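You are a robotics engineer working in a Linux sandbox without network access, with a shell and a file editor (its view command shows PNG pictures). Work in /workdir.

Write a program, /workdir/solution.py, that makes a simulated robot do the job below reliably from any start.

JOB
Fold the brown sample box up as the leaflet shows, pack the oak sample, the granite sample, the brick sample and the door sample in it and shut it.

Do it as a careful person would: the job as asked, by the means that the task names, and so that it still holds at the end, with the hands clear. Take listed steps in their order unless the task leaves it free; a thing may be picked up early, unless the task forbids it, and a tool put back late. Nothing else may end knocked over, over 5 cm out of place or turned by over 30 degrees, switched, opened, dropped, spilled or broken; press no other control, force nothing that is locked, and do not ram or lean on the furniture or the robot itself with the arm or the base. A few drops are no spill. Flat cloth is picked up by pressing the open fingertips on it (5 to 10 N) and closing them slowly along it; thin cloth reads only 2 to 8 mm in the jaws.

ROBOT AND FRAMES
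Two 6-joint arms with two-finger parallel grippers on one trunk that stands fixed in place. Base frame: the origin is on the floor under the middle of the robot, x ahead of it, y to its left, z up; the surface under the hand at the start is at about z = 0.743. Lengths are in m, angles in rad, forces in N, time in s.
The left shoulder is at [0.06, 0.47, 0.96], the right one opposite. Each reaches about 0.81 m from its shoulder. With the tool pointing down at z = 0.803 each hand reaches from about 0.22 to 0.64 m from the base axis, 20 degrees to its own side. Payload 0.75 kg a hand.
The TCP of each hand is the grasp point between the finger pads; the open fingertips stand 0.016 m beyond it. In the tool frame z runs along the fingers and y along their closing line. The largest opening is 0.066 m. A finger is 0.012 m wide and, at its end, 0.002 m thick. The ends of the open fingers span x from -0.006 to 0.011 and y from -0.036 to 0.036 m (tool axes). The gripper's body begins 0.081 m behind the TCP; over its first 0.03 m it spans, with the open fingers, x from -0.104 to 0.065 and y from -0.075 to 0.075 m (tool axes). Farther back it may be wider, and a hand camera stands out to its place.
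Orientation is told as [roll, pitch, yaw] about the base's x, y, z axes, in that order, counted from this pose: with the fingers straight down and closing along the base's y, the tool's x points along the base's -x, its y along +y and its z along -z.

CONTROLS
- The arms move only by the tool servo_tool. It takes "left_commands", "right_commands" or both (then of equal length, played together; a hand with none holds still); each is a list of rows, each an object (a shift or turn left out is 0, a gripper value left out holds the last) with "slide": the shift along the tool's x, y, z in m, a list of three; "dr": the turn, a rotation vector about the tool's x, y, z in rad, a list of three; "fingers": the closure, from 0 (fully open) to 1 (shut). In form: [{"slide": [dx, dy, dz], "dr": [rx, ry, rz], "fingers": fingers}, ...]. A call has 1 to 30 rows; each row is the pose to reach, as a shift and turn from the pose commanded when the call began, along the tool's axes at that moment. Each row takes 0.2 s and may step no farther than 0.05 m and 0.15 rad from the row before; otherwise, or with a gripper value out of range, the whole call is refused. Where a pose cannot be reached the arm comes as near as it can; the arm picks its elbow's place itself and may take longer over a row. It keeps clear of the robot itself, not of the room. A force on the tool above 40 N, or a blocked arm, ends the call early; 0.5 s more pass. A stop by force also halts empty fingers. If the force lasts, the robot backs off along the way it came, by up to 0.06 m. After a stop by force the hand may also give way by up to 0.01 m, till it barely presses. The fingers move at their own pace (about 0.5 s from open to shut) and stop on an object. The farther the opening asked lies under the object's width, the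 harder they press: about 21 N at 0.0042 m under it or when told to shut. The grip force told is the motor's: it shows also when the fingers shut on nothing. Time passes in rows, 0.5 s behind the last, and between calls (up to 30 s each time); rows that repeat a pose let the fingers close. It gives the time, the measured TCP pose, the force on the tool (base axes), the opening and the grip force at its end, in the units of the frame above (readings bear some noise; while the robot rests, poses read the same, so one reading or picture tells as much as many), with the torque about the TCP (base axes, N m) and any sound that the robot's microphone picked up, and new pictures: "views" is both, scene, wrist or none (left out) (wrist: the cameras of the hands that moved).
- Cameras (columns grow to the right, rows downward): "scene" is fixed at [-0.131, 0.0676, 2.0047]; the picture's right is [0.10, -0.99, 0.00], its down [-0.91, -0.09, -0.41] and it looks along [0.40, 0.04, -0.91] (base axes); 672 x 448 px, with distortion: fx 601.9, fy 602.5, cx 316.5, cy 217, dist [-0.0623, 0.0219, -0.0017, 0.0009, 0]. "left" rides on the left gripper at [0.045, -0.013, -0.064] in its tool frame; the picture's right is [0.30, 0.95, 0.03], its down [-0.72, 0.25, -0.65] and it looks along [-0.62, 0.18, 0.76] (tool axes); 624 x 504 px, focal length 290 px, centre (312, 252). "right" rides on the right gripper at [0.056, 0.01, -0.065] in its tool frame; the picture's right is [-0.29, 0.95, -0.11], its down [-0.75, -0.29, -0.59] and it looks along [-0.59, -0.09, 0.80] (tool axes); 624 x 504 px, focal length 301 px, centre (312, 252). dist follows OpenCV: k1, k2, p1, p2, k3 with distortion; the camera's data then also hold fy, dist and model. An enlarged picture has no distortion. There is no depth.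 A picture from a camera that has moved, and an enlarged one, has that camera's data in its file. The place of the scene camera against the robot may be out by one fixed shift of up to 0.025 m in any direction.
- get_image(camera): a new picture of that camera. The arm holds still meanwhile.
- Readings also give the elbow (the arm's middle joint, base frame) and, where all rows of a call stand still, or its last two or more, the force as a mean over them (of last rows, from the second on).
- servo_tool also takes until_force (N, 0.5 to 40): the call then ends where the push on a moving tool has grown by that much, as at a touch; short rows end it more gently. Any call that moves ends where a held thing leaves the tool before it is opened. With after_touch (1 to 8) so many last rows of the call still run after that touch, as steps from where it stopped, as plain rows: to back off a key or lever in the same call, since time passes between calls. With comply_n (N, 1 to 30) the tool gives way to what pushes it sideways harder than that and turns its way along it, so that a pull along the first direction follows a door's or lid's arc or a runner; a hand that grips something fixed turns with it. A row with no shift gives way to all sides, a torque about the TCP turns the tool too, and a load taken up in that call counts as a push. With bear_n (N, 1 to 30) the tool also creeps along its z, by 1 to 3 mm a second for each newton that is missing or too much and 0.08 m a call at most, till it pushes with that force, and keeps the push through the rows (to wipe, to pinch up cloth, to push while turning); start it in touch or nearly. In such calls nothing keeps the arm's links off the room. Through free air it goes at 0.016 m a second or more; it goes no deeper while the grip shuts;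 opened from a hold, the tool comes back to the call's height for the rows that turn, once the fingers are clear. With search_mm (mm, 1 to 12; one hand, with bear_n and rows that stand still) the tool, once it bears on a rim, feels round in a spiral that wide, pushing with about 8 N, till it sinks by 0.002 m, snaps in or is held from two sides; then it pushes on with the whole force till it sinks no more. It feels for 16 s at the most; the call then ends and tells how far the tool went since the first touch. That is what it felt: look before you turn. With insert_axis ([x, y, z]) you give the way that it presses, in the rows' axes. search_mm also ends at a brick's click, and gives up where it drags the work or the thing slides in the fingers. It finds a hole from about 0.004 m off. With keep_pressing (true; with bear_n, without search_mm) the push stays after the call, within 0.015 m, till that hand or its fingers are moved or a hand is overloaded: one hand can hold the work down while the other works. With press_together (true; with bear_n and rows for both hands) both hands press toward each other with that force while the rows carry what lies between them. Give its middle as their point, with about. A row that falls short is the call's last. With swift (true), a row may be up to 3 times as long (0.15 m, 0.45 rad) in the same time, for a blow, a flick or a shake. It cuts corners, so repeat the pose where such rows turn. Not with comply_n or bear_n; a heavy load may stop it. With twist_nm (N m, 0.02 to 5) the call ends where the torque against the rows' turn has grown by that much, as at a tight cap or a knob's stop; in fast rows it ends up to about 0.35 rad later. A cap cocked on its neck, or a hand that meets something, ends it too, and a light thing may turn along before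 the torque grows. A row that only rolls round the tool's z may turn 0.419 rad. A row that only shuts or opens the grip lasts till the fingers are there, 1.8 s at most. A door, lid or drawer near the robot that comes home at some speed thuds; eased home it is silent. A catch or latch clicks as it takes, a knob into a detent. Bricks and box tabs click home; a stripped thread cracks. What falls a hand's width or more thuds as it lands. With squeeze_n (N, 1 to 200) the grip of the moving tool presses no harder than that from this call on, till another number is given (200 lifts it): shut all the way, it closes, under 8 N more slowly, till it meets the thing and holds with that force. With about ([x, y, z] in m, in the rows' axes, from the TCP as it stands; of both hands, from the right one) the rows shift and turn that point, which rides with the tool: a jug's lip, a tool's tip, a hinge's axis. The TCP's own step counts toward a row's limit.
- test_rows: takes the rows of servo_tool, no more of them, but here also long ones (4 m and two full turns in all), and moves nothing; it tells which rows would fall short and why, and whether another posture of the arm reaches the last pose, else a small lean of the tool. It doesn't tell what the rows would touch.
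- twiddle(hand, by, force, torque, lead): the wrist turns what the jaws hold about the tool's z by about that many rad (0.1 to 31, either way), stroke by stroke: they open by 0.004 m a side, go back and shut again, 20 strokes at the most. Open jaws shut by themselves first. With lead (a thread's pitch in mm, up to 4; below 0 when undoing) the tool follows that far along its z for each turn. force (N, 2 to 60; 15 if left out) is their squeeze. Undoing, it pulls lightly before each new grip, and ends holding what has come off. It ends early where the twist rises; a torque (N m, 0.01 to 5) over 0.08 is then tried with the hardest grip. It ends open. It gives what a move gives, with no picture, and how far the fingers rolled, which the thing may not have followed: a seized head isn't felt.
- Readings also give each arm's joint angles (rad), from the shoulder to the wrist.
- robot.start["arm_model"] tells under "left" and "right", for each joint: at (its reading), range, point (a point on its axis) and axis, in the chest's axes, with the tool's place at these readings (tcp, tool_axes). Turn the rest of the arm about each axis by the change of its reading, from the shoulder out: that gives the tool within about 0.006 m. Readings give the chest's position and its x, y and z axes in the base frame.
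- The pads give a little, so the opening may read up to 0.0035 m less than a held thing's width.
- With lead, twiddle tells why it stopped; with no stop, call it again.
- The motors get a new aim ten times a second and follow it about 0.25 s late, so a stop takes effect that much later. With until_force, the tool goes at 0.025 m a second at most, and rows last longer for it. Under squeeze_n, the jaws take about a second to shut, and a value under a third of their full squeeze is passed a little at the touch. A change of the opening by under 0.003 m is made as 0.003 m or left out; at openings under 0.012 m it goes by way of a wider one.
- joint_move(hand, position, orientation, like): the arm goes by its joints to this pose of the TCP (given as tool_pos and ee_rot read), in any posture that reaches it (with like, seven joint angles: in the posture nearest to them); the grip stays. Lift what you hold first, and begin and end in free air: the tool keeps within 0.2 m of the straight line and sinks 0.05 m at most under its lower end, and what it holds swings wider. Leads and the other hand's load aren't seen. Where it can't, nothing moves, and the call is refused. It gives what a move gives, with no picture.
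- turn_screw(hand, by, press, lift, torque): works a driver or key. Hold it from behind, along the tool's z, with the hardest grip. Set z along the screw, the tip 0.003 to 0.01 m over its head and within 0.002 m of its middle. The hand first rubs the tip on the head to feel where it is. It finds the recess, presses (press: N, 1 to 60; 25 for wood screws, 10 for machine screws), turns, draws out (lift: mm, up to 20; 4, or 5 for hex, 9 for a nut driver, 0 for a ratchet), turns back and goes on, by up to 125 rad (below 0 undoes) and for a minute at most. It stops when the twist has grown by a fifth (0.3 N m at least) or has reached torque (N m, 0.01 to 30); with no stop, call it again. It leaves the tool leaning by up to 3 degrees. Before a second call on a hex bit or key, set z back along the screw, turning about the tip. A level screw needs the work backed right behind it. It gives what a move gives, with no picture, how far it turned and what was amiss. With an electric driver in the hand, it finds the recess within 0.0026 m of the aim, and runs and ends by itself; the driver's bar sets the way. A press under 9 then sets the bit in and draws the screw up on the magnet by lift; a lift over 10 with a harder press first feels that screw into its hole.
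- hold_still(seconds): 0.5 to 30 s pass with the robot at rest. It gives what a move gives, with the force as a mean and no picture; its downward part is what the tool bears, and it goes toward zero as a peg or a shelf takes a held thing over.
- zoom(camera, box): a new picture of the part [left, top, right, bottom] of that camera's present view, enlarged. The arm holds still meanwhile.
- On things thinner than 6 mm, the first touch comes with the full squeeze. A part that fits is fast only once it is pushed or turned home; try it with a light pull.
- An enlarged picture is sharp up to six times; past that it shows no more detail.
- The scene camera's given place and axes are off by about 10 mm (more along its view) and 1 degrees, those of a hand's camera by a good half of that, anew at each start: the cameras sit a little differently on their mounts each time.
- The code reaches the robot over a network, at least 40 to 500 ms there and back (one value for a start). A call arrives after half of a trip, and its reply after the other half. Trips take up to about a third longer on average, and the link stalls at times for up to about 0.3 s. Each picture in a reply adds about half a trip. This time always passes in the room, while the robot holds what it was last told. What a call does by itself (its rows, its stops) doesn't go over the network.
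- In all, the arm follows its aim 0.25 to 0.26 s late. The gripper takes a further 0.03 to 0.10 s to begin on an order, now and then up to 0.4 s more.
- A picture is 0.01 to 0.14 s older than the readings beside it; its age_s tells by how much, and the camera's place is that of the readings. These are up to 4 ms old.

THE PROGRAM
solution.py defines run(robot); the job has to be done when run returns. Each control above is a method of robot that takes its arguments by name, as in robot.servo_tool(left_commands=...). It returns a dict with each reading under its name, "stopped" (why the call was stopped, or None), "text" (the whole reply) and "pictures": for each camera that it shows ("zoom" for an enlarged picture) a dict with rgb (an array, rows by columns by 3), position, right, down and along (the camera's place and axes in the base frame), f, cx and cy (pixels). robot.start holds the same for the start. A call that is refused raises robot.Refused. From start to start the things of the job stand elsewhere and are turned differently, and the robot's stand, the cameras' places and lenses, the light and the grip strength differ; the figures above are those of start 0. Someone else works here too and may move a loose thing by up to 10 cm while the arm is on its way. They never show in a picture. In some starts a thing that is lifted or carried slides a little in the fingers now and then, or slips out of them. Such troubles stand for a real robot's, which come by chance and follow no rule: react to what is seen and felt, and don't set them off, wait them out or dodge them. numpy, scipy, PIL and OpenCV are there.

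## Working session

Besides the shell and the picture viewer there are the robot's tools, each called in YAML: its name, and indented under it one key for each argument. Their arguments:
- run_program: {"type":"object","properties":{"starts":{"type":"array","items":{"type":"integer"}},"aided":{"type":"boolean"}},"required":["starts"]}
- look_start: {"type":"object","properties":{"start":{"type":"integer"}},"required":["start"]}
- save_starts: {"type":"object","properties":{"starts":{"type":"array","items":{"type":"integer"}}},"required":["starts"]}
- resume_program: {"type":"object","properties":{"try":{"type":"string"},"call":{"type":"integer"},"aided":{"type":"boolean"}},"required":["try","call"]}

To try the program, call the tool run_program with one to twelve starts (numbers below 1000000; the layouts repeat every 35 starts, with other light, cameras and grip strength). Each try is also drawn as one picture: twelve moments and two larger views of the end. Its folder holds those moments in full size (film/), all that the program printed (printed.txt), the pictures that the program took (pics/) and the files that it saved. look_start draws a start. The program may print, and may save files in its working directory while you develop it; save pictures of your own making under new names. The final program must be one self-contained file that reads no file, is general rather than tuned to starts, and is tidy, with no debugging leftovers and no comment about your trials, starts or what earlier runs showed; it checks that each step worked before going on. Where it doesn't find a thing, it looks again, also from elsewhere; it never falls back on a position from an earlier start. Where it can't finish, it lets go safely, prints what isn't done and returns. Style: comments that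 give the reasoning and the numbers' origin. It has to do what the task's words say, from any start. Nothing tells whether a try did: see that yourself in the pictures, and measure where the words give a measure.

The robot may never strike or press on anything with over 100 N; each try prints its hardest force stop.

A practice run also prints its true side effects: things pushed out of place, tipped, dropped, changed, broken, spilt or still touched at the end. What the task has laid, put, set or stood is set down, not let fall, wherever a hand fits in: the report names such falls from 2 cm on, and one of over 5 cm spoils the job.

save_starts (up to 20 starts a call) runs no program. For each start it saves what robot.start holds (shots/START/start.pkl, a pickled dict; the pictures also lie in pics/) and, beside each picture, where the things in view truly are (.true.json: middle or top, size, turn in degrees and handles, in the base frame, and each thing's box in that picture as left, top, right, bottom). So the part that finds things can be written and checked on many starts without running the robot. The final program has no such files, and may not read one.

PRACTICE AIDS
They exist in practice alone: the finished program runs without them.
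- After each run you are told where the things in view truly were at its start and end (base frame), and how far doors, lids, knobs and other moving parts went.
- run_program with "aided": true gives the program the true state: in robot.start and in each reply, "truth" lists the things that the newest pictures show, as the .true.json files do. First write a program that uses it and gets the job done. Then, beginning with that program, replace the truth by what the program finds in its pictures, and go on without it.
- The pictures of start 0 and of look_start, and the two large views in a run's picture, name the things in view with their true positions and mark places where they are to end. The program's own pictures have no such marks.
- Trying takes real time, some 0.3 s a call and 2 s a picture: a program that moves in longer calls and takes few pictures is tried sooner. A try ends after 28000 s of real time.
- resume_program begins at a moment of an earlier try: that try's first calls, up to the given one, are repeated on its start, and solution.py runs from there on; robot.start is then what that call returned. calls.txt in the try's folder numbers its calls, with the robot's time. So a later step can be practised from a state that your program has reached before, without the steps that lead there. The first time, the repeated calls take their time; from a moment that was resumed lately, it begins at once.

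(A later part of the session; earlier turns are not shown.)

```bash
cd /workdir; tail -n 70 runs/061*/log.txt | cut -c1-170
```

```text
==> runs/061_start1/log.txt <==
44 122s  FAILED [('run', 86), ('survey', 960), ('touch_blank', 953)] Setback('the box was not felt where it was seen')
44 122s  real 69s cpu 7s

==> runs/061_start11/log.txt <==
18 37s  no sighting
22 47s  no sighting
40 96s  leaflet [689.  260.  -12.3] 3.0
49 125s  no sighting
56 149s  fold_flap far side 83 91
56 149s   pry_up far side
56 149s    choose [404. 141.   1.] 8 1 lee 17
70 173s    tilt {'rs': 7} [8.1, -5.4, 16.5] 61.199999999999996
72 175s    tilt {} [5.9, -4.6, 16.1] 51.3
74 176s    tilt {} [5.4, -7.6, 13.3] 51.0
76 178s    tilt {} [-6.5, 1.2, 20.1] 51.3
78 179s    tilt {} [-6.8, 4.7, 26.1] 50.5
85 195s   look 406 136 0.7 (d-4,5,1 t0) rs=4/0 n174 0.96 F27
85 195s   pry_up far side
85 195s    choose [406. 136.   1.] 8 1 lee 14
99 223s    tilt {'rs': 7} [8.1, -4.8, 14.5] 62.1
101 225s    tilt {} [4.5, -4.2, 17.9] 51.9
103 226s    tilt {} [4.5, -5.3, 16.5] 51.6
105 228s    tilt {} [-6.6, 1.0, 21.7] 51.9
107 229s    tilt {} [-3.6, 3.1, 20.2] 51.0
114 245s   look 409 133 0.7 (d-5,4,1 t0) n177 0.96 F24
114 245s   pry_up far side
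114 245s    choose [409. 133.   1.] 8 1 lee 11
127 270s    tilt {} [6.3, -2.3, 17.3] 51.6
129 272s    tilt {} [9.1, -5.7, 14.4] 51.0
131 274s    tilt {} [5.6, -4.3, 16.3] 51.0
133 275s    tilt {} [-4.7, 1.1, 20.7] 51.3
135 276s    tilt {} [-7.7, 5.2, 24.6] 50.5
142 292s   look 407 134 0.8 (d-3,5,1 t0) rs=1/0 n181 0.98 F26
142 292s   pry_up far side
142 292s    choose [407. 134.   1.] 8 1 lee 13
156 319s    tilt {'rs': 8} [8.7, -4.5, 16.5] 58.9
158 320s    tilt {'rs': 2} [5.2, -4.8, 17.7] 52.5
160 322s    tilt {'rs': 2} [4.4, -4.4, 17.2] 52.2
162 323s    tilt {'rs': 2} [-7.3, 0.5, 22.4] 52.5
164 325s    tilt {'rs': 2} [-5.4, 4.0, 23.6] 51.6
171 341s   look 405 132 0.6 (d-4,3,1 t0) fw=-3/0 rs=5/2 n174 0.96 F25
171 341s   pry_up far side
171 341s    choose [405. 132.   1.] 8 1 lee 13
185 367s    tilt {'rs': 8} [9.4, -5.9, 15.4] 54.5
187 368s    tilt {'rs': 17} [7.7, -5.8, 15.7] 53.900000000000006
189 370s    tilt {'rs': 27} [5.7, -4.3, 17.0] 53.6
191 371s    tilt {'rs': 8} [-6.6, 2.1, 22.5] 51.6
193 373s    tilt {'rs': 8} [-8.0, 6.1, 25.9] 51.0
200 388s   look 403 135 0.9 (d-2,6,1 t0) rs=10/8 n179 0.98 F28
200 388s   pry_up far side
200 388s    choose [403. 135.   1.] 8 1 lee 16
213 414s    tilt {'rs': 16} [8.5, -6.2, 14.5] 54.199999999999996
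215 416s    tilt {'rs': 25} [7.6, -6.0, 14.7] 53.400000000000006
217 417s    tilt {'rs': 35} [2.2, -3.2, 19.9] 53.1
219 419s    tilt {'rs': 30} [-4.5, 1.1, 19.6] 52.8
221 420s    tilt {'rs': 17} [-7.5, 5.8, 25.2] 51.3
229 437s   look 401 135 1.0 (d-1,5,0 t0) rs=19/17 n177 0.98 F27
229 437s  fold_flap near side 83 91
229 437s   pry_up near side
229 437s    choose [440. 140.   1.] 0 1 lee 23
229 437s    slide_to [440. 140.   1.]
238 452s    look 429 128 1.3 (d-2,8,0 t0) fw=0/0 rs=17/17 n394 0.94 F24
238 452s    choose [429. 128.   1.] 0 1 lee 13
250 476s    tilt {'ls': 8, 'rs': 17} [-6.8, 8.7, 28.3] 58.0
252 477s    tilt {'ls': 18, 'rs': 17} [-8.9, 11.4, 31.2] 57.7
254 478s    tilt {'ls': 29, 'rs': 17} [-10.2, 14.2, 33.7] 57.1
256 480s    tilt {'ls': 38, 'rs': 17} [-10.4, 15.2, 34.9] 55.7
257 482s    STOP stopped in row 3 (left hand): the force on the tool passed its limit at 40 N (the readings are from after the 
257 482s    SETBACK in pry_up stopped in row 3 (left hand): the force on the tool passed its limit at 40 N (the readings are from 
257 482s  FAILED [('run', 86), ('fold_flap', 1181), ('pry_up', 1100), ('follow', 260), ('play', 279)] Setback('stopped in row 3 (left hand): the force on the tool passed 
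257 482s  real 377s cpu 23s

==> runs/061_start5/log.txt <==
19 36s  no sighting
33 75s  no sighting
41 95s  leaflet [517. 373.  17.] 1.5
57 148s  fold_flap far side 83 91
57 148s   pry_up far side
57 148s    choose [277. 369.  14.] 0 1 lee 21
71 170s    tilt {'rs': 8, '': 82} [5.6, -1.0, 14.4] 61.9
73 172s    tilt {'rs': 1, '': 82} [0.9, -1.8, 17.1] 51.8
75 173s    tilt {'rs': 1, '': 82} [-7.8, -0.2, 21.0] 52.1
77 175s    tilt {'rs': 1, '': 82} [-4.5, 3.0, 30.0] 50.4
79 177s    tilt {'rs': 1, '': 82} [-1.0, 2.1, 30.7] 49.4
87 196s   look 276 370 13.2 (d5,-3,-1 t0) n201 0.95 F31
87 196s   pry_up far side
87 196s    choose [276. 370.  13.] 0 1 lee 19
89 202s    hover [ 0.9 -1.5  0. ] 44 0.51
98 217s    tilt {'rs': 9, '': 82} [7.4, -1.6, 13.7] 61.0
100 219s    tilt {'rs': 3, '': 82} [2.9, -2.7, 14.7] 52.3
102 221s    tilt {'rs': 3, '': 82} [-4.3, 0.8, 19.0] 52.3
104 222s    tilt {'rs': 3, '': 82} [-2.9, 3.6, 29.4] 50.4
106 224s    tilt {'rs': 3, '': 82} [0.7, 1.8, 30.5] 49.9
114 242s   look 271 370 13.0 (d5,-4,-1 t0) rs=2/3 n205 0.97 F31
114 242s   pry_up far side
114 242s    choose [271. 370.  13.] 0 1 lee 16
116 249s    hover [ 0.6 -1.1 -0. ] 39 0.46
127 266s    tilt {'rs': 10, '': 82} [3.3, 0.0, 10.3] 54.5
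129 268s    tilt {'rs': 19, '': 82} [4.0, -3.3, 14.8] 54.0
131 269s    tilt {'rs': 28, '': 82} [-1.6, 2.1, 16.9] 54.0
133 271s    tilt {'rs': 36, '': 82} [2.2, 3.9, 28.7] 53.5
135 272s    tilt {'rs': 46, '': 82} [1.4, 2.6, 33.3] 53.0
143 291s   look 267 371 12.6 (d5,-4,-0 t0) rs=19/20 n167 0.81 F33
143 291s   bend far side 149.1
143 291s    choose [267. 371.  13.] -16 1 lee 15
145 299s    hover [ 0.4 -2.1  0. ] 23 0.34
161 345s   look 243 377 9.6 (d12,-0,-0 t0) rs=85/77 rfe=2/-1 n139 0.76 F5
161 345s  fold_flap near side 83 91
161 345s   pry_up near side
161 345s    choose [395. 280.  24.] 0 -1 lee 11
161 345s    slide_to [395. 280.  24.]
172 375s    look 393 279 22.8 (d3,-5,-1 t0) bw=-3/-0 l=3/0 rs=81/81 n256 0.76 F13
172 375s    choose [393. 279.  23.] 0 -1 lee 12
183 397s    tilt {'rs': 81, 'rbe': -1, 'rfe': -1, 'ls': 8, '': 82} [-5.8, 6.8, 29.5] 58.8
185 399s    tilt {'rs': 81, 'rbe': -1, 'rfe': -1, 'ls': 19, '': 82} [-7.8, 8.2, 31.5] 58.1
187 401s    tilt {'rs': 81, 'rbe': -1, 'rfe': -1, 'ls': 29, '': 82} [-8.9, 9.6, 33.8] 57.6
189 402s    tilt {'rs': 81, 'rbe': -1, 'rfe': -1, 'ls': 39, '': 82} [-10.0, 10.4, 36.2] 56.599999999999994
190 404s    STOP stopped in row 3 (left hand): the force on the tool passed its limit at 40 N (the readings are from after the 
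190 404s    SETBACK in pry_up stopped in row 3 (left hand): the force on the tool passed its limit at 40 N (the readings are from 
190 404s  FAILED [('run', 86), ('fold_flap', 1181), ('pry_up', 1100), ('follow', 260), ('play', 279)] Setback('stopped in row 3 (left hand): the force on the tool passed 
190 404s  real 319s cpu 22s
```

```bash
cd /workdir && ls && ls src dev && wc -l src/* dev/*.py && cat solution.py && cat py && cat ed.py build.py
```

```text
build.py
dev
ed.py
last.sh
mont.py
pics
py
runs
shots
solution.py
src
start0
tmp
dev:
__pycache__
bot0.py
bot1.py
box.py
fake.py
harness.py
kin.py
l.py
prim.py
show.py
sol.py
vis0.py
wrap.py

src:
p1_geometry.py
p2_arm.py
p3_things.py
p4_vision.py
p5_finding.py
p6_room.py
p7_bench.py
p8_folding.py
p9_job.py
   119 src/p1_geometry.py
   205 src/p2_arm.py
   116 src/p3_things.py
   193 src/p4_vision.py
   118 src/p5_finding.py
    93 src/p6_room.py
   187 src/p7_bench.py
   126 src/p8_folding.py
    27 src/p9_job.py
    54 dev/bot0.py
    81 dev/bot1.py
    27 dev/box.py
    33 dev/fake.py
    94 dev/harness.py
    41 dev/kin.py
     7 dev/l.py
   355 dev/prim.py
    18 dev/show.py
  1200 dev/sol.py
    57 dev/vis0.py
     9 dev/wrap.py
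  3160 total
import sys; sys.path.insert(0,'/workdir/dev')
import sol, harness
def extra(j,P):
    import pickle
    if hasattr(j,'sightings'): pickle.dump([(s.arm.side,s.q,s.view.lens,s.eye,s.weight) for s in j.sightings],open('sight.pkl','wb'))
run=harness.main(sol,extra=extra)
#!/bin/sh
cd /workdir; python3 build.py; PYTHONPATH=dev:$PYTHONPATH python3 "$@"
"""sub(file, old, new): exact, unique replacement; cut(file, start, end, new): replace from start up to end."""
import glob
def _f(p): return glob.glob(f'/workdir/src/p{p}*.py')[0] if isinstance(p,int) else p
def sub(p,a,b):
    s=open(_f(p)).read(); assert s.count(a)==1,(s.count(a),a); open(_f(p),'w').write(s.replace(a,b))
def cut(p,a,b,new):
    s=open(_f(p)).read(); assert s.count(a)==1,(s.count(a),a); i=s.index(a); j=s.index(b,i+1) if b else len(s); open(_f(p),'w').write(s[:i]+new+s[j:])
import glob,sys
open('/workdir/dev/sol.py','w').write('\n\n'.join(open(f).read() for f in sorted(glob.glob('/workdir/src/p*.py'))))
```

```bash
cd /workdir && cat src/p1* src/p2* src/p3*
```

```text
"""Fold the brown mailer box, pack the four samples in it and shut it.

The left hand does all the folding, in the leaflet's order, and packs; the right hand only brings over the
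samples that lie beyond the left one's reach.  Before each step the box is measured anew, by fitting a hinged
model of it to pictures of the hand camera, and is slid to where the arm has room for that step.  After each
step it is measured again, and the step is repeated if it has not worked.

Lengths are in mm and forces in N.  Joint angles are in rad, all other angles in degrees.  A pose is a 4 x 4
matrix; a hand's pose is that of the middle between its fingertips.
"""
import re
from collections import namedtuple
from functools import partial
from itertools import product
from types import SimpleNamespace

import cv2
import numpy as np
from numpy.linalg import inv, norm
from scipy import ndimage
from scipy.optimize import least_squares
from scipy.spatial.transform import Rotation


class Setback(Exception):
    """A step went wrong in a way that a new look and a new try may put right."""


class GiveUp(Exception):
    """The job cannot go on."""


# ---------------------------------------------------------------------------------------------------- geometry

X, Y, Z = np.eye(3)


def sin(degrees):
    return np.sin(np.radians(degrees))


def cos(degrees):
    return np.cos(np.radians(degrees))


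def heading(v):
    return np.degrees(np.arctan2(v[1], v[0]))


def unit(v):
    return v / np.maximum(norm(v, axis=-1, keepdims=True), 1e-12)


def polar(radius, angle, aside=0.0):
    """The 2D point at this radius and angle, set aside toward the smaller angles."""
    return np.array([radius * cos(angle) + aside * sin(angle), radius * sin(angle) - aside * cos(angle)])


def pose(axes, point):
    T = np.eye(4)
    T[:3, :3], T[:3, 3] = axes, point
    return T


def shift(by):
    return pose(np.eye(3), by)


def raised(T, by):
    return shift(by * Z) @ T


def rotation(vector):
    return cv2.Rodrigues(np.array(vector, float))[0]


def turn(axis, angle, through=(0, 0, 0)):
    R = rotation(axis * np.radians(angle))
    return pose(R, through - R @ through)


def nudge(v):
    """The pose of a shift v[:3] and a rotation vector v[3:] (rad)."""
    return pose(rotation(v[3:6]), v[:3])


def lying(places, z):
    """Poses on a level surface from rows of (x, y, yaw)."""
    x, y, yaw = np.moveaxis(np.asarray(places, float), -1, 0)
    T = np.zeros(x.shape + (4, 4)) + np.eye(4)
    T[..., 0, 0], T[..., 0, 1], T[..., 1, 0], T[..., 1, 1] = cos(yaw), -sin(yaw), sin(yaw), cos(yaw)
    T[..., 0, 3], T[..., 1, 3], T[..., 2, 3] = x, y, z
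    return T


def moved(T, points):
    """Points (n x 3) under a pose or a stack of poses, or one point under one pose."""
    points = np.asarray(points, float)
    if points.ndim == 1:
        return T[:3, :3] @ points + T[:3, 3]
    return points @ np.swapaxes(T[..., :3, :3], -1, -2) + T[..., None, :3, 3]


def grid(*axes):
    return np.stack(np.meshgrid(*axes, indexing="ij"), -1).reshape(-1, len(axes)).astype(float)


def hand_pose(point, along=-Z, closing=Y):
    along = unit(np.asarray(along, float))
    closing = unit(closing - along * np.dot(closing, along))
    return pose(np.column_stack([np.cross(closing, along), closing, along]), point)


def straight(A, B, step, swing):
    """Poses from just after A to B, at most step (mm) and swing (degrees) apart."""
    D = inv(A) @ B
    v = np.r_[D[:3, 3], Rotation.from_matrix(D[:3, :3]).as_rotvec()]
    n = int(max(norm(v[:3]) / step, np.degrees(norm(v[3:])) / swing)) + 1
    return [A @ nudge(v * k / n) for k in range(1, n + 1)]
# -------------------------------------------------------------------------------------------------------- arms

# Link lengths and joint ranges as robot.start["arm_model"] tells them.  The joints are counted here as waist,
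# shoulder, elbow, forearm roll, wrist pitch and wrist roll, all zero with the forearm and the hand level.
SHOULDER = {"left": np.array([60, 469.8, 960]), "right": np.array([60, -470.2, 960])}
UPPER_ARM, FOREARM, HAND = np.array([59.55, 0, 300]), 300.0, 215.74
TIP_BEYOND_TCP, WIDEST = 16.0, 66.0
LOWEST = np.array([-3.054, -1.815, -1.536, -3.054, -1.832, -3.054])
HIGHEST = np.array([3.054, 1.221, 1.536, 3.054, 2.199, 3.054])
HAND_LEVEL = np.array([[0, 0, 1.0], [0, 1, 0], [-1, 0, 0]])
HAND_DOWN = np.diag([-1.0, 1, -1])
# The hand's outline in its own frame: the open fingers, their rail, what stands out to either side, the wrist.
HAND_OUTLINE = np.concatenate([grid([0], (-36, 36), [0]), grid((-24, 24), (-50, 50), [-60]),
                               grid((-22, 22), (-75, 75), (-88, -127)), grid([65], (-25, 25), (-78, -127)),
                               grid([-104], (-22, 22), (-115, -150)), grid((-35, 35), (-35, 35), (-170, -245))])
# How the soft joints follow, from commands compared with readings: their stiffness (N m/rad), their droop under
# the arm's weight (rad/N m) and the lag that friction leaves (rad, the shoulder's growing with its load).
STIFFNESS = np.array([43, 265, 227, 78, 37, 10.4])
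DROOP = np.array([0, 2.3, 2.1, 0, 3, 0]) / 1e3
FRICTION, FRICTION_BY_LOAD = np.array([3, 4, 8.5, 3, 4, 3]) / 1e3, np.array([0, 1.25, 0, 0, 0, 0]) / 1e3

# One point of a hand's way: its pose, its opening (None: as it is) and how hard it is to press down.
Way = namedtuple("Way", "pose width press", defaults=(None, 0.0))


def chain(side, q):
    """The hand's pose, and a point on each joint's axis and that axis."""
    waist = rotation(Z * q[0])
    upper = waist @ rotation(Y * q[1])
    fore = upper @ rotation(Y * q[2]) @ rotation(X * q[3])
    hand = fore @ rotation(Y * q[4]) @ rotation(X * q[5])
    shoulder = SHOULDER[side]
    elbow = shoulder + upper @ UPPER_ARM
    wrist = elbow + FOREARM * fore[:, 0]
    return (pose(hand @ HAND_LEVEL, wrist + HAND * hand[:, 0]),
            np.array([shoulder, shoulder, elbow, wrist, wrist, wrist]),
            np.array([Z, waist[:, 1], waist[:, 1], fore[:, 0], fore[:, 1], hand[:, 0]]))


def posture(side, T):
    """Joint angles for a pose or a stack of poses, elbow up.  Out of reach, the arm comes out stretched."""
    wrist = T[..., :3, 3] - HAND * T[..., :3, 2] - SHOULDER[side]
    upper, kink = norm(UPPER_ARM), np.arctan2(UPPER_ARM[0], UPPER_ARM[2])
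    far = np.clip(norm(wrist, axis=-1), 50, upper + FOREARM - 1)
    waist = np.arctan2(wrist[..., 1], wrist[..., 0])
    shoulder = (np.arctan2(norm(wrist[..., :2], axis=-1), wrist[..., 2]) - kink
                - np.arccos((upper ** 2 + far ** 2 - FOREARM ** 2) / (2 * upper * far)))
    elbow = np.pi / 2 + kink - np.arccos((upper ** 2 + FOREARM ** 2 - far ** 2) / (2 * upper * FOREARM))
    fore = Rotation.from_euler("ZY", np.stack([waist, shoulder + elbow], -1).reshape(-1, 2)).inv().as_matrix()
    M = fore.reshape(waist.shape + (3, 3)) @ T[..., :3, :3] @ HAND_LEVEL.T
    return np.stack([waist, shoulder, elbow, np.arctan2(M[..., 1, 0], -M[..., 2, 0]),
                     np.arccos(np.clip(M[..., 0, 0], -1, 1)), np.arctan2(M[..., 0, 1], M[..., 0, 2])], -1)


def loads(side, q):
    """Joint torques (N m) from the arm's own weight, and from one newton pulling the fingertips down."""
    T, points, axes = chain(side, q)

    def per_newton(at, last_joint):
        return (np.cross(at - points, -Z) * axes).sum(1) * (np.arange(6) <= last_joint) / 1e3

    # Weights (N) and their places, estimated from the size of the links.
    weights = [(7.75, points[1] + 0.7 * (points[2] - points[1]), 1),
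               (7.16, points[2] + 0.62 * (points[3] - points[2]), 2),
               (1.13, points[3] + 47 * T[:3, 2], 4), (8.34, points[3] + 110 * T[:3, 2] - 12 * T[:3, 0], 5)]
    return sum(w * per_newton(at, joint) for w, at, joint in weights), per_newton(T[:3, 3], 5)


def camera_pose(picture):
    axes = np.column_stack([picture["right"], picture["down"], picture["along"]])
    return pose(Rotation.from_matrix(axes).as_matrix(), 1e3 * np.array(picture["position"]))


class Arm:
    """One arm, moved in true poses: what the readings miss and what the soft joints lose is made up for."""

    # The error of the readings is told by each joint's offset (rad) and bend under load (rad/N m), and by the
    # camera's shift and turn on its mount.  These are their likely sizes, from the robot's description.
    ERROR_SIZE = np.r_[[0.03, 0.03, 0.03, 0.08, 0.05, 0.05], [0.003] * 6, [5.0] * 3, [0.01] * 3]

    def __init__(self, robot, side):
        self.robot, self.side, self.reply = robot, side, robot.start
        self.error = np.zeros(18)
        self.mount = inv(self.read()) @ camera_pose(robot.start["pictures"][side])
        self.heard, self.squeeze = "", 200
        self.restart(known=False)

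    def restart(self, known):
        """Go on from where the arm is.  Rows count from the commanded pose, which no reading tells."""
        self.command, self.command_known = self.read(), known
        self.q, self.drift, self.trim = posture(self.side, self.command), np.zeros(6), np.zeros(6)

    def reading(self, name):
        return np.array(self.reply[f"{self.side}_{name}"])

    def read(self):
        axes = Rotation.from_euler("xyz", self.reading("ee_rot")).as_matrix() @ HAND_DOWN
        return pose(axes, 1e3 * self.reading("tool_pos")) @ shift(TIP_BEYOND_TCP * Z)

    def opening(self):
        return 1e3 * float(self.reading("opening"))

    def true(self, q):
        return chain(self.side, q + self.error[:6] + self.error[6:12] * loads(self.side, q)[0])[0]

    def joints(self, T):
        q = posture(self.side, T) - self.error[:6]
        return np.clip(q - self.error[6:12] * loads(self.side, q)[0], LOWEST + 0.03, HIGHEST - 0.03)

    def at(self):
        return self.true(posture(self.side, self.read()))

    def aim(self):
        return self.true(self.q)

    def camera(self, q):
        return self.true(q) @ self.mount @ nudge(self.error[12:])

    def order(self, press=0.0):
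        """The pose to command so that the joints come to rest at self.q and the hand presses down."""
        weight, lever = loads(self.side, self.q)
        lag = (FRICTION + FRICTION_BY_LOAD * abs(weight)) * self.drift
        return chain(self.side, self.q - DROOP * weight + lag + self.trim + press * lever / STIFFNESS)[0]

    def follow(self, ways, pace=25.0, planted=False, holding=False, **options):
        """Move through the ways, pace mm a row at most.  A planted hand stands still on the table, where
        an allowance for friction would only add to its force."""
        rows, last, here = [], self.command, self.aim()
        for way in ways:
            for T in straight(here, way.pose, pace, 5.5):
                q = self.joints(T)
                # Friction swings round within about 3 mrad; a trim holds only near where it was found.
                self.drift = np.zeros(6) if planted else np.clip(self.drift + (q - self.q) / 0.003, -1, 1)
                self.trim *= 0 if planted else np.exp(-abs(q - self.q) / 0.1)
                self.q = q
                rows += [(C, way.width) for C in straight(last, self.order(way.press), pace + 4, 8)]
                last = rows[-1][0]
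            here = way.pose
        self.play(rows, holding, **options)

    def play(self, rows, holding=False, **options):
        while rows:
            batch, back = [], inv(self.command)
            for C, width in rows[:30]:
                D = back @ C
                batch.append({"slide": (D[:3, 3] / 1e3).tolist(),
                              "dr": Rotation.from_matrix(D[:3, :3]).as_rotvec().tolist()})
                if width is not None:
                    batch[-1]["fingers"] = float(np.clip(1 - width / WIDEST, 0, 1))
            self.reply = self.robot.servo_tool(**{self.side + "_commands": batch}, squeeze_n=self.squeeze,
                                               **options)
            self.heard += " ".join(re.findall(r"heard:.*", self.reply["text"]))
            stopped = self.reply["stopped"]
            if stopped:
                self.command = self.read()
                if holding or "held thing left" not in stopped:
                    self.restart(known=True)
                    raise Setback(stopped)
                # Card that slides out of the fingers is part of several folds: go on from that row.
                rows = rows[min(int(re.search(r"row (\d+)", stopped)[1]), len(rows) - 1):]
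                rows[:1] = [(C, rows[0][1]) for C in straight(self.command, rows[0][0], 30, 8)]
            elif "out of reach" in self.reply["text"]:
                self.restart(known=False)
                raise Setback("a pose was out of reach")
            else:
                self.command, rows = rows[len(batch) - 1][0], rows[30:]

    def move(self, T, width=None, press=0.0, **options):
        self.follow([Way(T, width, press)], **options)

    def rise(self, by, **options):
        self.move(raised(self.aim(), by), **options)

    def fingers(self, width):
        self.play([(self.command, width)] * 3)

    def settle(self, within=1.5):
        """Take out what friction has left between the aim and the readings."""
        for _ in range(4):
            if norm(self.at()[:3, 3] - self.aim()[:3, 3]) < within:
                break
            short = self.q - posture(self.side, self.read())
            off = abs(short) > 0.0015
            same_way = short * self.drift > 0.9 * abs(short)
            self.trim = np.where(off, np.where(same_way, self.trim + short, 0), self.trim)
            self.drift = np.where(off, np.sign(short), self.drift)
            self.play([(self.order(), None)] * 2)

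    def travel(self, T, height, width=None, holding=False):
        """Go up till the whole hand is above this height, across, and down to T."""
        A, B = (raised(P, max(0, height - moved(P, HAND_OUTLINE)[:, 2].min())) for P in (self.aim(), T))
        if not self.command_known:
            # A move by the joints names its pose outright, so the commanded pose is known from then on.
            self.move(A)
            tcp = self.command @ shift(-TIP_BEYOND_TCP * Z)
            self.reply = self.robot.joint_move(
                hand=self.side, position=(tcp[:3, 3] / 1e3).tolist(),
                orientation=Rotation.from_matrix(tcp[:3, :3] @ HAND_DOWN).as_euler("xyz").tolist())
            self.command_known = True
        # The hand turns as evenly moving joints would turn it, which keeps the wrist within its ranges.
        qa, qb = self.joints(A), self.joints(B)
        n = int(max(abs(qb - qa).sum() / 0.2, norm(B[:3, 3] - A[:3, 3]) / 24)) + 2
        across = [pose(self.true(q)[:3, :3], p)
                  for q, p in zip(np.linspace(qa, qb, n), np.linspace(A[:3, 3], B[:3, 3], n))]
        self.follow([Way(A)] + [Way(P, width) for P in across[1:] + [T]], holding=holding)
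# ------------------------------------------------------------------------------------------------------ things

CARD = 3.0
Panel = namedtuple("Panel", "parent crease width pieces")


def die_cut():
    """The blank as measured in enlarged pictures.  Its frame lies under the middle of the bottom, with y toward
    the lid and x toward the side that is farther from the robot.  A crease's frame has x across the panel and z
    out of its inner face; a panel is made of convex pieces, each given by the corners of both its faces."""
    panels = {}

    def add(name, parent, at, outward, width, *pieces):
        solids = [np.array([(x, y, z) for x, y in piece for z in (0, CARD)], float) for piece in pieces]
        panels[name] = Panel(parent, lying([*at, heading(outward)], CARD / 2), width, solids)

    def mirrored(half, m=-1):
        return [(m * x, y) for x, y in half]

    def whole(*half):
        return list(half) + mirrored(half)

    tab = [(36, -196), (38, -199), (69, -199), (71, -196)]
    add("bottom", None, (0, 0), X, 0, whole((96.5, -81.5), (96.5, 81.5)))
    add("front wall", "bottom", (0, -81.5), -Y, 55, whole((96.5, -81.5), (98.3, -87), (98.3, -136.5)))
    add("wall top", "front wall", (0, -136.5), -Y, 7, whole((94, -136.5), (94, -143.5)))
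    add("inner wall", "wall top", (0, -143.5), -Y, 52.5, whole((94, -143.5), (91, -196)), tab, mirrored(tab))
    add("back wall", "bottom", (0, 81.5), Y, 55.1, whole((96.5, 81.5), (97, 136.6)))
    add("lid", "back wall", (0, 136.6), Y, 152, whole((92, 136.6), (92, 288.5)))
    add("tuck", "lid", (0, 288.5), Y, 45.9, whole((87.5, 288.5), (76, 334.4)))
    for side, m in (("far", 1), ("near", -1)):
        add(f"{side} side", "bottom", (m * 96.5, 0), m * X, 55.5,
            mirrored([(96.5, -78.3), (152, -78.3), (152, 78.3), (96.5, 78.3)], m))
        add(f"{side} front ear", f"{side} side", (m * 125, -78.3), -Y, 59.9,
            mirrored([(100, -78.3), (100, -138.2), (140, -138.2), (150, -118.2), (150, -78.3)], m))
        add(f"{side} back ear", f"{side} side", (m * 125, 78.3), Y, 58.5,
            mirrored([(100, 78.3), (100, 136.8), (140, 136.8), (150, 116.8), (150, 78.3)], m))
        add(f"{side} wing", "lid", (m * 91.5, 228), m * X, 47.9,
            mirrored([(91.5, 142), (102, 143.6), (111.4, 149.9), (120.4, 160), (130.1, 174.5), (139.4, 192.8),
                      (139.4, 262.8), (91.5, 281.2)], m))
    return panels


PANELS = die_cut()
CREASES = list(PANELS)[1:]
# The leaflet on its stand, measured in the scene pictures: half its width, and how far its top edge lies behind
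# and above its foot.
LEAFLET_HALF, LEAFLET_BACK, LEAFLET_UP = 205.0, 150.0, 255.0


class Thing:
    """Something on the table.  Its values are x, y and yaw, then whatever else its shape depends on."""

    def __init__(self, values, z):
        self.values, self.z = np.array(values, float), z

    @property
    def pose(self):
        return lying(self.values[:3], self.z)

    def changed(self, values):
        return type(self)(values, self.z)

    def corners(self):
        return moved(self.pose, np.concatenate(self.solids()))


class Box(Thing):
    """The box, with the angle of each crease; box[name] is that angle."""

    def __getitem__(self, name):
        return self.values[3 + CREASES.index(name)]

    def __setitem__(self, name, angle):
        self.values[3 + CREASES.index(name)] = angle

    def folded(self, angles):
        other = self.changed(self.values)
        for name, angle in angles.items():
            other[name] = angle
        return other

    def frames(self):
        frames = {"bottom": np.eye(4)}
        for name, angle in zip(CREASES, self.values[3:]):
            panel = PANELS[name]
            frames[name] = frames[panel.parent] @ turn(panel.crease[:3, 1], -angle, panel.crease[:3, 3])
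        return frames

    def crease(self, name):
        """The frame of a panel's crease, as it lies on the panel's parent."""
        return self.pose @ self.frames()[PANELS[name].parent] @ PANELS[name].crease

    def solids(self):
        return [moved(F, piece) for name, F in self.frames().items() for piece in PANELS[name].pieces]

    def part(self, name):
        """One panel as a thing by itself."""
        return SimpleNamespace(pose=self.pose, solids=lambda: [moved(self.frames()[name], PANELS[name].pieces[0])])


class Sample(Thing):
    """A sample, with its length, width and thickness."""

    USUAL = (68.0, 45.0, 20.5)

    def solids(self):
        return [grid((-0.5, 0.5), (-0.5, 0.5), (0, 1)) * self.values[3:]]


class Leaflet(Thing):
    """The leaflet; its frame lies in the middle of its foot, with x pointing under it."""

    def solids(self):
        return [np.array([(x, y, z) for x, z in ((0, 0), (LEAFLET_BACK, LEAFLET_UP))
                          for y in (-LEAFLET_HALF, LEAFLET_HALF)])]
```

```bash
cd /workdir && cat src/p4* src/p5*
```

```text
# ------------------------------------------------------------------------------------------------------ vision

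# One open finger in the hand's frame, with some margin, as it shows in the hand cameras.
FINGER = np.array([(x, y, z) for half, thick, z in ((10, 5, 3), (29, 22, -60))
                   for x in (3 - half, 3 + half) for y in (-2.5, thick)], float)
# The robot's platform, from the pictures and from where the robot refuses to go: front edge, top and underside.
PLATFORM_FRONT, PLATFORM_TOP, PLATFORM_UNDER = 173.0, 837.0, 785.0


class View:
    """A picture and where it was taken.  `evidence` tells for each pixel whether it shows the thing sought (1),
    something else (-1) or nothing of use (0)."""

    def __init__(self, picture, eye):
        self.lens = {key: value for key, value in picture.items() if key != "rgb"}
        self.eye = eye
        # The added 6 grey levels keep the colour of nearly black pixels from being noise.
        self.rgb = cv2.GaussianBlur(np.asarray(picture["rgb"], np.float32), (0, 0), 0.7) + 6
        self.clear = np.pad(np.ones(np.subtract(self.rgb.shape[:2], 4), np.float32), 2)
        self.evidence = np.zeros_like(self.clear)

    def pixels(self, points):
        P = (points - self.eye[:3, 3]) @ self.eye[:3, :3]
        x, y = (P[..., k] / np.maximum(P[..., 2], 3) for k in (0, 1))
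        if self.lens.get("dist") is not None:
            k1, k2, p1, p2, k3 = self.lens["dist"]
            r = np.minimum(x * x + y * y, 2)
            gain = 1 + r * (k1 + r * (k2 + r * k3))
            x, y = x * gain + 2 * p1 * x * y + p2 * (r + 2 * x * x), y * gain + p1 * (r + 2 * y * y) + 2 * p2 * x * y
        f = self.lens["f"]
        return np.stack([self.lens["cx"] + f * x, self.lens["cy"] + self.lens.get("fy", f) * y], -1) - 0.5

    def value(self, image, points):
        """An image's values where the points show; its border stands for everything beyond it."""
        uv = np.clip(self.pixels(points) + 0.5, 0, np.array(image.shape[1::-1]) - 1).astype(int)
        return image[uv[..., 1], uv[..., 0]]

    def hide(self, solid):
        cv2.fillConvexPoly(self.clear, cv2.convexHull(self.pixels(solid).astype(np.int32)), 0)

    def rays(self):
        """The direction in which each pixel looks, distortion aside."""
        rows, columns = np.indices(self.clear.shape) + 0.5
        return np.dstack([columns - self.lens["cx"], rows - self.lens["cy"],
                          np.full(rows.shape, self.lens["f"])]) @ self.eye[:3, :3].T

    def hide_platform(self):
        rays = self.rays()
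        reach = (PLATFORM_TOP - self.eye[2, 3]) / np.minimum(rays[..., 2], -1e-3)
        self.clear[self.eye[0, 3] + reach * rays[..., 0] < PLATFORM_FRONT] = 0

    def warmth(self):
        return (self.rgb[..., 0] - self.rgb[..., 2]) / self.rgb.sum(-1)

    def colours_round(self, box):
        """The colours of the card and of the table: the warmest and the coldest that are common near the box."""
        around = moved(box.pose, grid(range(-180, 181, 10), range(-220, 341, 10), [CARD]))
        around = around[self.value(self.clear, around) > 0]
        if len(around) < 100:
            raise Setback("the box is out of sight")
        colours = self.value(self.rgb, around)[np.argsort(self.value(self.warmth(), around))]
        return [np.median(colours[int(a * len(colours)):int(b * len(colours))], 0)
                for a, b in ((0.8, 0.9), (0.02, 0.1))]

    def seek_card(self, box):
        """Card is told by how much redder than blue it is.  The colour cast differs between cameras, but the
        table always lies about 0.3 below the card."""
        card = self.colours_round(box)[0]
        self.evidence = np.clip((self.warmth() - (card[0] - card[2]) / card.sum() + 0.16) / 0.09, -1, 1) * self.clear

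    def seek_samples(self, table):
        """Oak, brick and door differ from the table in hue, the granite by its speckles."""
        hue = norm(self.rgb / self.rgb.sum(-1, keepdims=True) - table / table.sum(), axis=-1)
        light = np.log(self.rgb.sum(-1))
        small = cv2.getStructuringElement(cv2.MORPH_ELLIPSE, (5, 5))
        speckle = cv2.morphologyEx(light, cv2.MORPH_CLOSE, small) - cv2.morphologyEx(light, cv2.MORPH_OPEN, small)
        unlike = np.maximum(hue / 0.1, speckle / 0.15).astype(np.float32)
        self.evidence = np.clip(2.5 * (cv2.morphologyEx(unlike, cv2.MORPH_CLOSE, small) - 1), -1, 1) * self.clear


class Outline:
    """Points on the outline that a thing shows to a camera, each bound to the edge on which it lies."""

    def __init__(self, view, thing, spacing):
        solids, eye = thing.solids(), moved(inv(thing.pose), view.eye[:3, 3])
        corners = np.concatenate(solids)
        # The thing is cast from the camera on the table, which works for corners behind the lens as well.
        cast = eye[:2] + (corners[:, :2] - eye[:2]) * (eye[2] / np.maximum(eye[2] - corners[:, 2:], 5))
        covered, first, found = np.zeros((1600, 1600), np.uint8), 0, []
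        for solid in solids:
            hull = first + cv2.convexHull(cast[first:first + len(solid)].astype(np.float32), returnPoints=False)[:, 0]
            cv2.fillConvexPoly(covered, np.round(cast[hull] + 800).astype(np.int32), 1)
            for a, b in zip(hull, np.roll(hull, -1)):
                n = int(min(norm(corners[b] - corners[a]), norm(cast[b] - cast[a])) / spacing + 0.3)
                found += [(a, b, (k + 0.5) / n) for k in range(n)]
            first += len(solid)
        a, b, share = np.array(found).T
        a, b, share = a.astype(int), b.astype(int), share[:, None]
        outward = unit(cast[b] - cast[a]) @ [[0, -1], [1, 0]]
        free = np.ones(len(a), bool)
        for gap in (1.8, 5):  # The slits between panels are narrower than 5 mm and do not count.
            x, y = np.clip(cast[a] + share * (cast[b] - cast[a]) + gap * outward + 800.5, 0, 1599).astype(int).T
            free &= covered[y, x] == 0
        self.a, self.b, self.share = a[free], b[free], share[free]
        self.outward = np.pad(outward[free], ((0, 0), (0, 1)))

    def points(self, thing):
        corners = np.concatenate(thing.solids())
        return corners[self.a] + self.share * (corners[self.b] - corners[self.a])


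def match(views, thing, places, margin):
    """For each place, the length of outline that has the thing inside and none of it outside, at this margin,
    less the length of which that is not so."""
    total = np.zeros(len(places))
    for view in views:
        outline = Outline(view, thing, 1.5 * margin)
        points, step = outline.points(thing), margin * outline.outward
        for k in range(0, len(places), 2000):
            T = lying(places[k:k + 2000], thing.z)
            inside, outside = (view.value(view.evidence, moved(T, points + d)) for d in (-step, step))
            total[k:k + 2000] += 1.5 * margin * np.minimum(inside, -outside).sum(1)
    return total


def search(views, thing, reach, swing, step, turn_step):
    """The thing at its best place within reach (mm) and swing (degrees) of its present one."""
    def both_ways(most, by):
        return by * np.arange(-round(most / by), round(most / by) + 1)

    places = thing.values[:3] + grid(both_ways(reach, step), both_ways(reach, step), both_ways(swing, turn_step))
    return thing.changed(np.r_[places[match(views, thing, places, step).argmax()], thing.values[3:]])


def edges_near(view, points, outward, reach):
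    """Where the evidence falls off within reach (pixels) of each outline point: the pixel, the edge's normal, and
    whether the point is in sight and whether an edge was found."""
    at = view.pixels(points)
    along = unit(view.pixels(points + 0.1 * np.cross(Z, outward)) - at)
    normal = view.pixels(points + 0.1 * outward) - at
    normal = unit(normal - along * (normal * along).sum(1, keepdims=True))
    steps = np.arange(-reach - 3, reach + 3.1, 0.5)
    line = at[:, None] + steps[:, None] * normal[:, None]
    profile, clear = (ndimage.map_coordinates(image, [line[..., 1], line[..., 0]], order=1)
                      for image in (view.evidence, view.clear))
    fall = np.minimum(profile[:, :-12], -profile[:, 12:])
    crosses = (profile[:, 6:-6] > 0) & (profile[:, 7:-5] <= 0)
    best = (fall * crosses * (1 - 0.5 * (steps[6:-6] / reach) ** 2)).argmax(1)
    each = np.arange(len(best))
    before, after = profile[each, best + 6], profile[each, best + 7]
    offset = steps[best + 6] + 0.5 * np.clip(before / np.maximum(before - after, 1e-6), 0, 1)
    in_sight = clear[:, len(steps) // 2 - 6:len(steps) // 2 + 7].min(1) > 0.5
    return at + offset[:, None] * normal, normal, in_sight, in_sight & ((fall * crosses)[each, best] > 0.25)


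Fit = namedtuple("Fit", "thing eyes information points share")


def refine(views, thing, freedom, eye_freedom, reaches=(12, 8, 5, 3)):
    """Fit the thing's values and the cameras' poses to the edges in the pictures.  The freedoms tell how far
    each may well be off.  The result tells how many outline points, and which share of them, lie on an edge."""
    n, eyes = len(thing.values), [view.eye for view in views]
    sigma = np.maximum(np.r_[freedom, np.tile(np.repeat(eye_freedom, 3), len(views))], 1e-6)
    x = np.zeros(len(sigma))
    for reach in reaches:
        now = thing.changed(thing.values + x[:n])
        varied = [now.changed(now.values + 0.01 * e) for e in np.eye(n)]
        slopes, misses, sighted = [], [], 0
        for k, view in enumerate(views):
            own = slice(n + 6 * k, n + 6 * k + 6)
            view.eye = eyes[k] @ nudge(x[own])
            outline = Outline(view, now, 4)
            points = moved(now.pose, outline.points(now))
            edge, normal, in_sight, found = edges_near(view, points, outline.outward @ now.pose[:3, :3].T, reach)
            at, slope = view.pixels(points), np.zeros((len(points), len(x)))
            for j, other in enumerate(varied):
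                slope[:, j] = ((view.pixels(moved(other.pose, outline.points(other))) - at) * normal).sum(1) / 0.01
            for j, e in enumerate(np.eye(6)):
                view.eye = eyes[k] @ nudge(x[own] + 1e-4 * e)
                slope[:, own.start + j] = ((view.pixels(points) - at) * normal).sum(1) / 1e-4
            view.eye = eyes[k]
            slopes.append(slope[found])
            misses.append(((edge - at) * normal).sum(1)[found])
            sighted += in_sight.sum()
        J, miss, step = np.concatenate(slopes), np.concatenate(misses), np.zeros(len(x))
        for scale in np.geomspace(reach, max(0.8, reach / 6), 6):  # Edges of other things lose their weight.
            weight = 1 / (1 + ((miss - J @ step) / scale) ** 2) ** 2
            information = J.T @ (J * weight[:, None]) + np.diag(sigma ** -2)
            step = np.linalg.solve(information, J.T @ (weight * miss) - x / sigma ** 2)
        x += step
    good = int((abs(miss - J @ step) < 1.5).sum())
    return Fit(thing.changed(thing.values + x[:n]), [eye @ nudge(v) for eye, v in zip(eyes, x[n:].reshape(-1, 6))],
               information, good, good / max(sighted, 1))
def hand_view(arm, picture):
    """The view of a hand camera, with its own fingers and the robot's platform left out."""
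    view = View(picture, arm.camera(posture(arm.side, arm.read())))
    hand = view.eye @ inv(arm.mount @ nudge(arm.error[12:]))
    for side in (-1, 1):
        view.hide(moved(hand, (FINGER + arm.opening() / 2 * Y) * (1, side, 1)))
    view.hide_platform()
    return view


# A hand camera's view of the flat blank: the joint readings, the camera's pose in the blank's frame as the
# picture alone tells it, and the matrix that weighs an error of that pose.
Sighting = namedtuple("Sighting", "arm q view eye weight")


def sighting_of(blank, arm, view):
    """Readings may be 6 degrees off, which is some 50 mm on the table, so the blank is first searched for."""
    view.seek_card(blank)
    near = search([view], search([view], blank, 80, 12, 8, 3), 12, 4, 3, 1)
    fit = refine([view], near, 0 * near.values, (30, 0.1), reaches=(24, 16, 12, 8, 5, 3))
    if fit.points < 60 or fit.share < 0.7:
        return None
    # However well the picture fits, the arm's model is good to about 0.5 mm and 0.002 rad only.
    doubt = inv(fit.information[-6:, -6:]) + np.diag(np.repeat((0.5, 0.002), 3)) ** 2
    return Sighting(arm, posture(arm.side, arm.read()), view, inv(fit.thing.pose) @ fit.eyes[0],
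                    np.linalg.cholesky(inv(doubt)).T)


def calibrate(arms, sightings, touches, blank):
    """Set the arms' errors so that all sightings agree on one place of the blank, and return it at that place.
    Touches are joint readings of the first arm with its fingertips on the blank."""
    def misfit(x):
        for arm, error in zip(arms, x[4:].reshape(len(arms), -1)):
            arm.error = error
        off = [inv(lying(x[:3], x[3]) @ s.eye) @ s.arm.camera(s.q) for s in sightings]
        seen = [s.weight @ np.r_[E[:3, 3], cv2.Rodrigues(E[:3, :3])[0][:, 0]] for s, E in zip(sightings, off)]
        felt = [(arms[0].true(q)[2, 3] - x[3] - CARD) / 0.3 for q in touches]
        return np.concatenate(seen + [felt, x[4:] / size[4:]])

    size = np.r_[20, 20, 2, 20, np.tile(Arm.ERROR_SIZE, len(arms))]
    x = np.concatenate([blank.values[:3], [blank.z]] + [arm.error for arm in arms])
    x = least_squares(misfit, x, x_scale=size, loss="soft_l1", f_scale=3, max_nfev=8).x
    misfit(x)
    return Box(np.r_[x[:3], blank.values[3:]], x[3])


def contrast(view, part):
    """The length of a panel's outline that shows as a change of shade, less some for that which does not."""
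    outline = Outline(view, part, 3)
    sides = [moved(part.pose, outline.points(part) + d * outline.outward) for d in (-1.5, 1.5)]
    change = norm(np.log(view.value(view.rgb, sides[0]) / view.value(view.rgb, sides[1])), axis=1)
    return 3 * (np.minimum(change / 0.25, 1) - 0.45) @ view.value(view.clear, sides[1])


def measure(views, box, unsure):
    """Fit the box to the views.  It may have been moved by 10 cm, and the creases named may be at any angle."""
    def agreement(other, name):
        return (match(views, other, other.values[None, :3], 2.5)[0]
                + sum(contrast(view, other.part(name)) for view in views))

    for view in views:
        view.seek_card(box)
    box = search(views, box, 130, 30, 10, 3)
    for again in (False, True):
        box = search(views, box, 15, 4, 2.5, 0.8)
        # Creases that have not been touched stay flat.
        box = refine(views, box, np.r_[5, 5, 2, 3 * (box.values[3:] != 0)], (1, 0.003), reaches=(6, 3)).thing
        for name in unsure:
            angles = box[name] + np.arange(-8, 8.1) if again else np.arange(0.01, 130, 3)
            box = max((box.folded({name: angle}) for angle in angles), key=lambda other: agreement(other, name))
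    return refine(views, box, np.r_[3, 3, 1, 2 * (box.values[3:] != 0)], (1, 0.003), reaches=(4, 3))


def find_leaflet(views, colours, blank):
    """The leaflet is where its white margins, its four dark brown drawings and the table before it agree best
    with the pictures.  Its points are given as (up the sheet, to the left)."""
    white = np.r_[grid([7], range(-195, 196, 30)), grid(range(30, 291, 37), (-199, 199)),
                  grid((20, 50, 85, 182), (-180, -60, 92))]
    brown = np.concatenate([at + grid((-12, 12), (-20, 20)) for at in ((58, 148), (52, 24), (50, -124), (215, 148))])
    sheet = np.r_[white, brown] @ [unit(np.array([LEAFLET_BACK, 0, LEAFLET_UP])), Y]
    points = np.r_[sheet, grid([-9], range(-195, 196, 30), [0])]
    pattern = np.where(np.arange(len(points)) < len(white), 1.0, -1.0)
    # Paper is redder than the table and bluer than the card: 1.5 and 3 times as bright as the card in these.
    whiteness = [np.clip(np.log((view.rgb / card / (1, 1, 1.8)).min(-1)) / 0.3, -1, 1) * view.clear
                 for view, (card, _) in zip(views, colours)]

    def agreement(places):
        at = moved(lying(places, blank.z), points)
        return sum(view.value(image, at) @ (pattern - pattern.mean()) for view, image in zip(views, whiteness))

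    places = grid(range(380, 850, 15), range(-100, 600, 15), range(-45, 46, 5))
    for step in (6, 2, 0):
        score = np.concatenate([agreement(part) for part in np.array_split(places, 10)])
        places = places[score.argmax()] + step * grid(range(-3, 4), range(-3, 4), np.arange(-3, 4) / 3)
    return Leaflet(places[0], blank.z), score.max() / len(points)


def fit_sample(views, at, z):
    """The sample that lies within about 15 mm of a point, or None."""
    tries = [search(views, Sample([*at, yaw, *Sample.USUAL], z), 16, 0, 4, 1) for yaw in range(0, 180, 15)]
    best = max(tries, key=lambda sample: match(views, sample, sample.values[None, :3], 4)[0])
    return refine(views, best, (8, 8, 8, 6, 4, 2), (1.5, 0.002), reaches=(10, 6, 4))


def sample_spots(views, z, xs, ys):
    """Points of the grid xs by ys where something of a sample's size has table all round it, the best first."""
    spots = grid(xs, ys, [z + 10])[:, None]
    inside, ring = (np.array([(*polar(radius, a), 0) for a in range(0, 360, 30)]) for radius in (15, 58))
    score, seen = 0, 0.5
    for view in views:
        score += np.minimum(view.value(view.evidence, spots + inside).mean(1),
                            0.3 - view.value(view.evidence, spots + ring).mean(1))
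        seen += view.value(view.clear, spots + inside).mean(1)
    score, found = score / seen, []
    while score.max() > 0.2 and len(found) < 10:
        found.append((spots[score.argmax(), 0, :2], score.max()))
        score[norm(spots[:, 0, :2] - found[-1][0], axis=1) < 45] = 0
    return found
```

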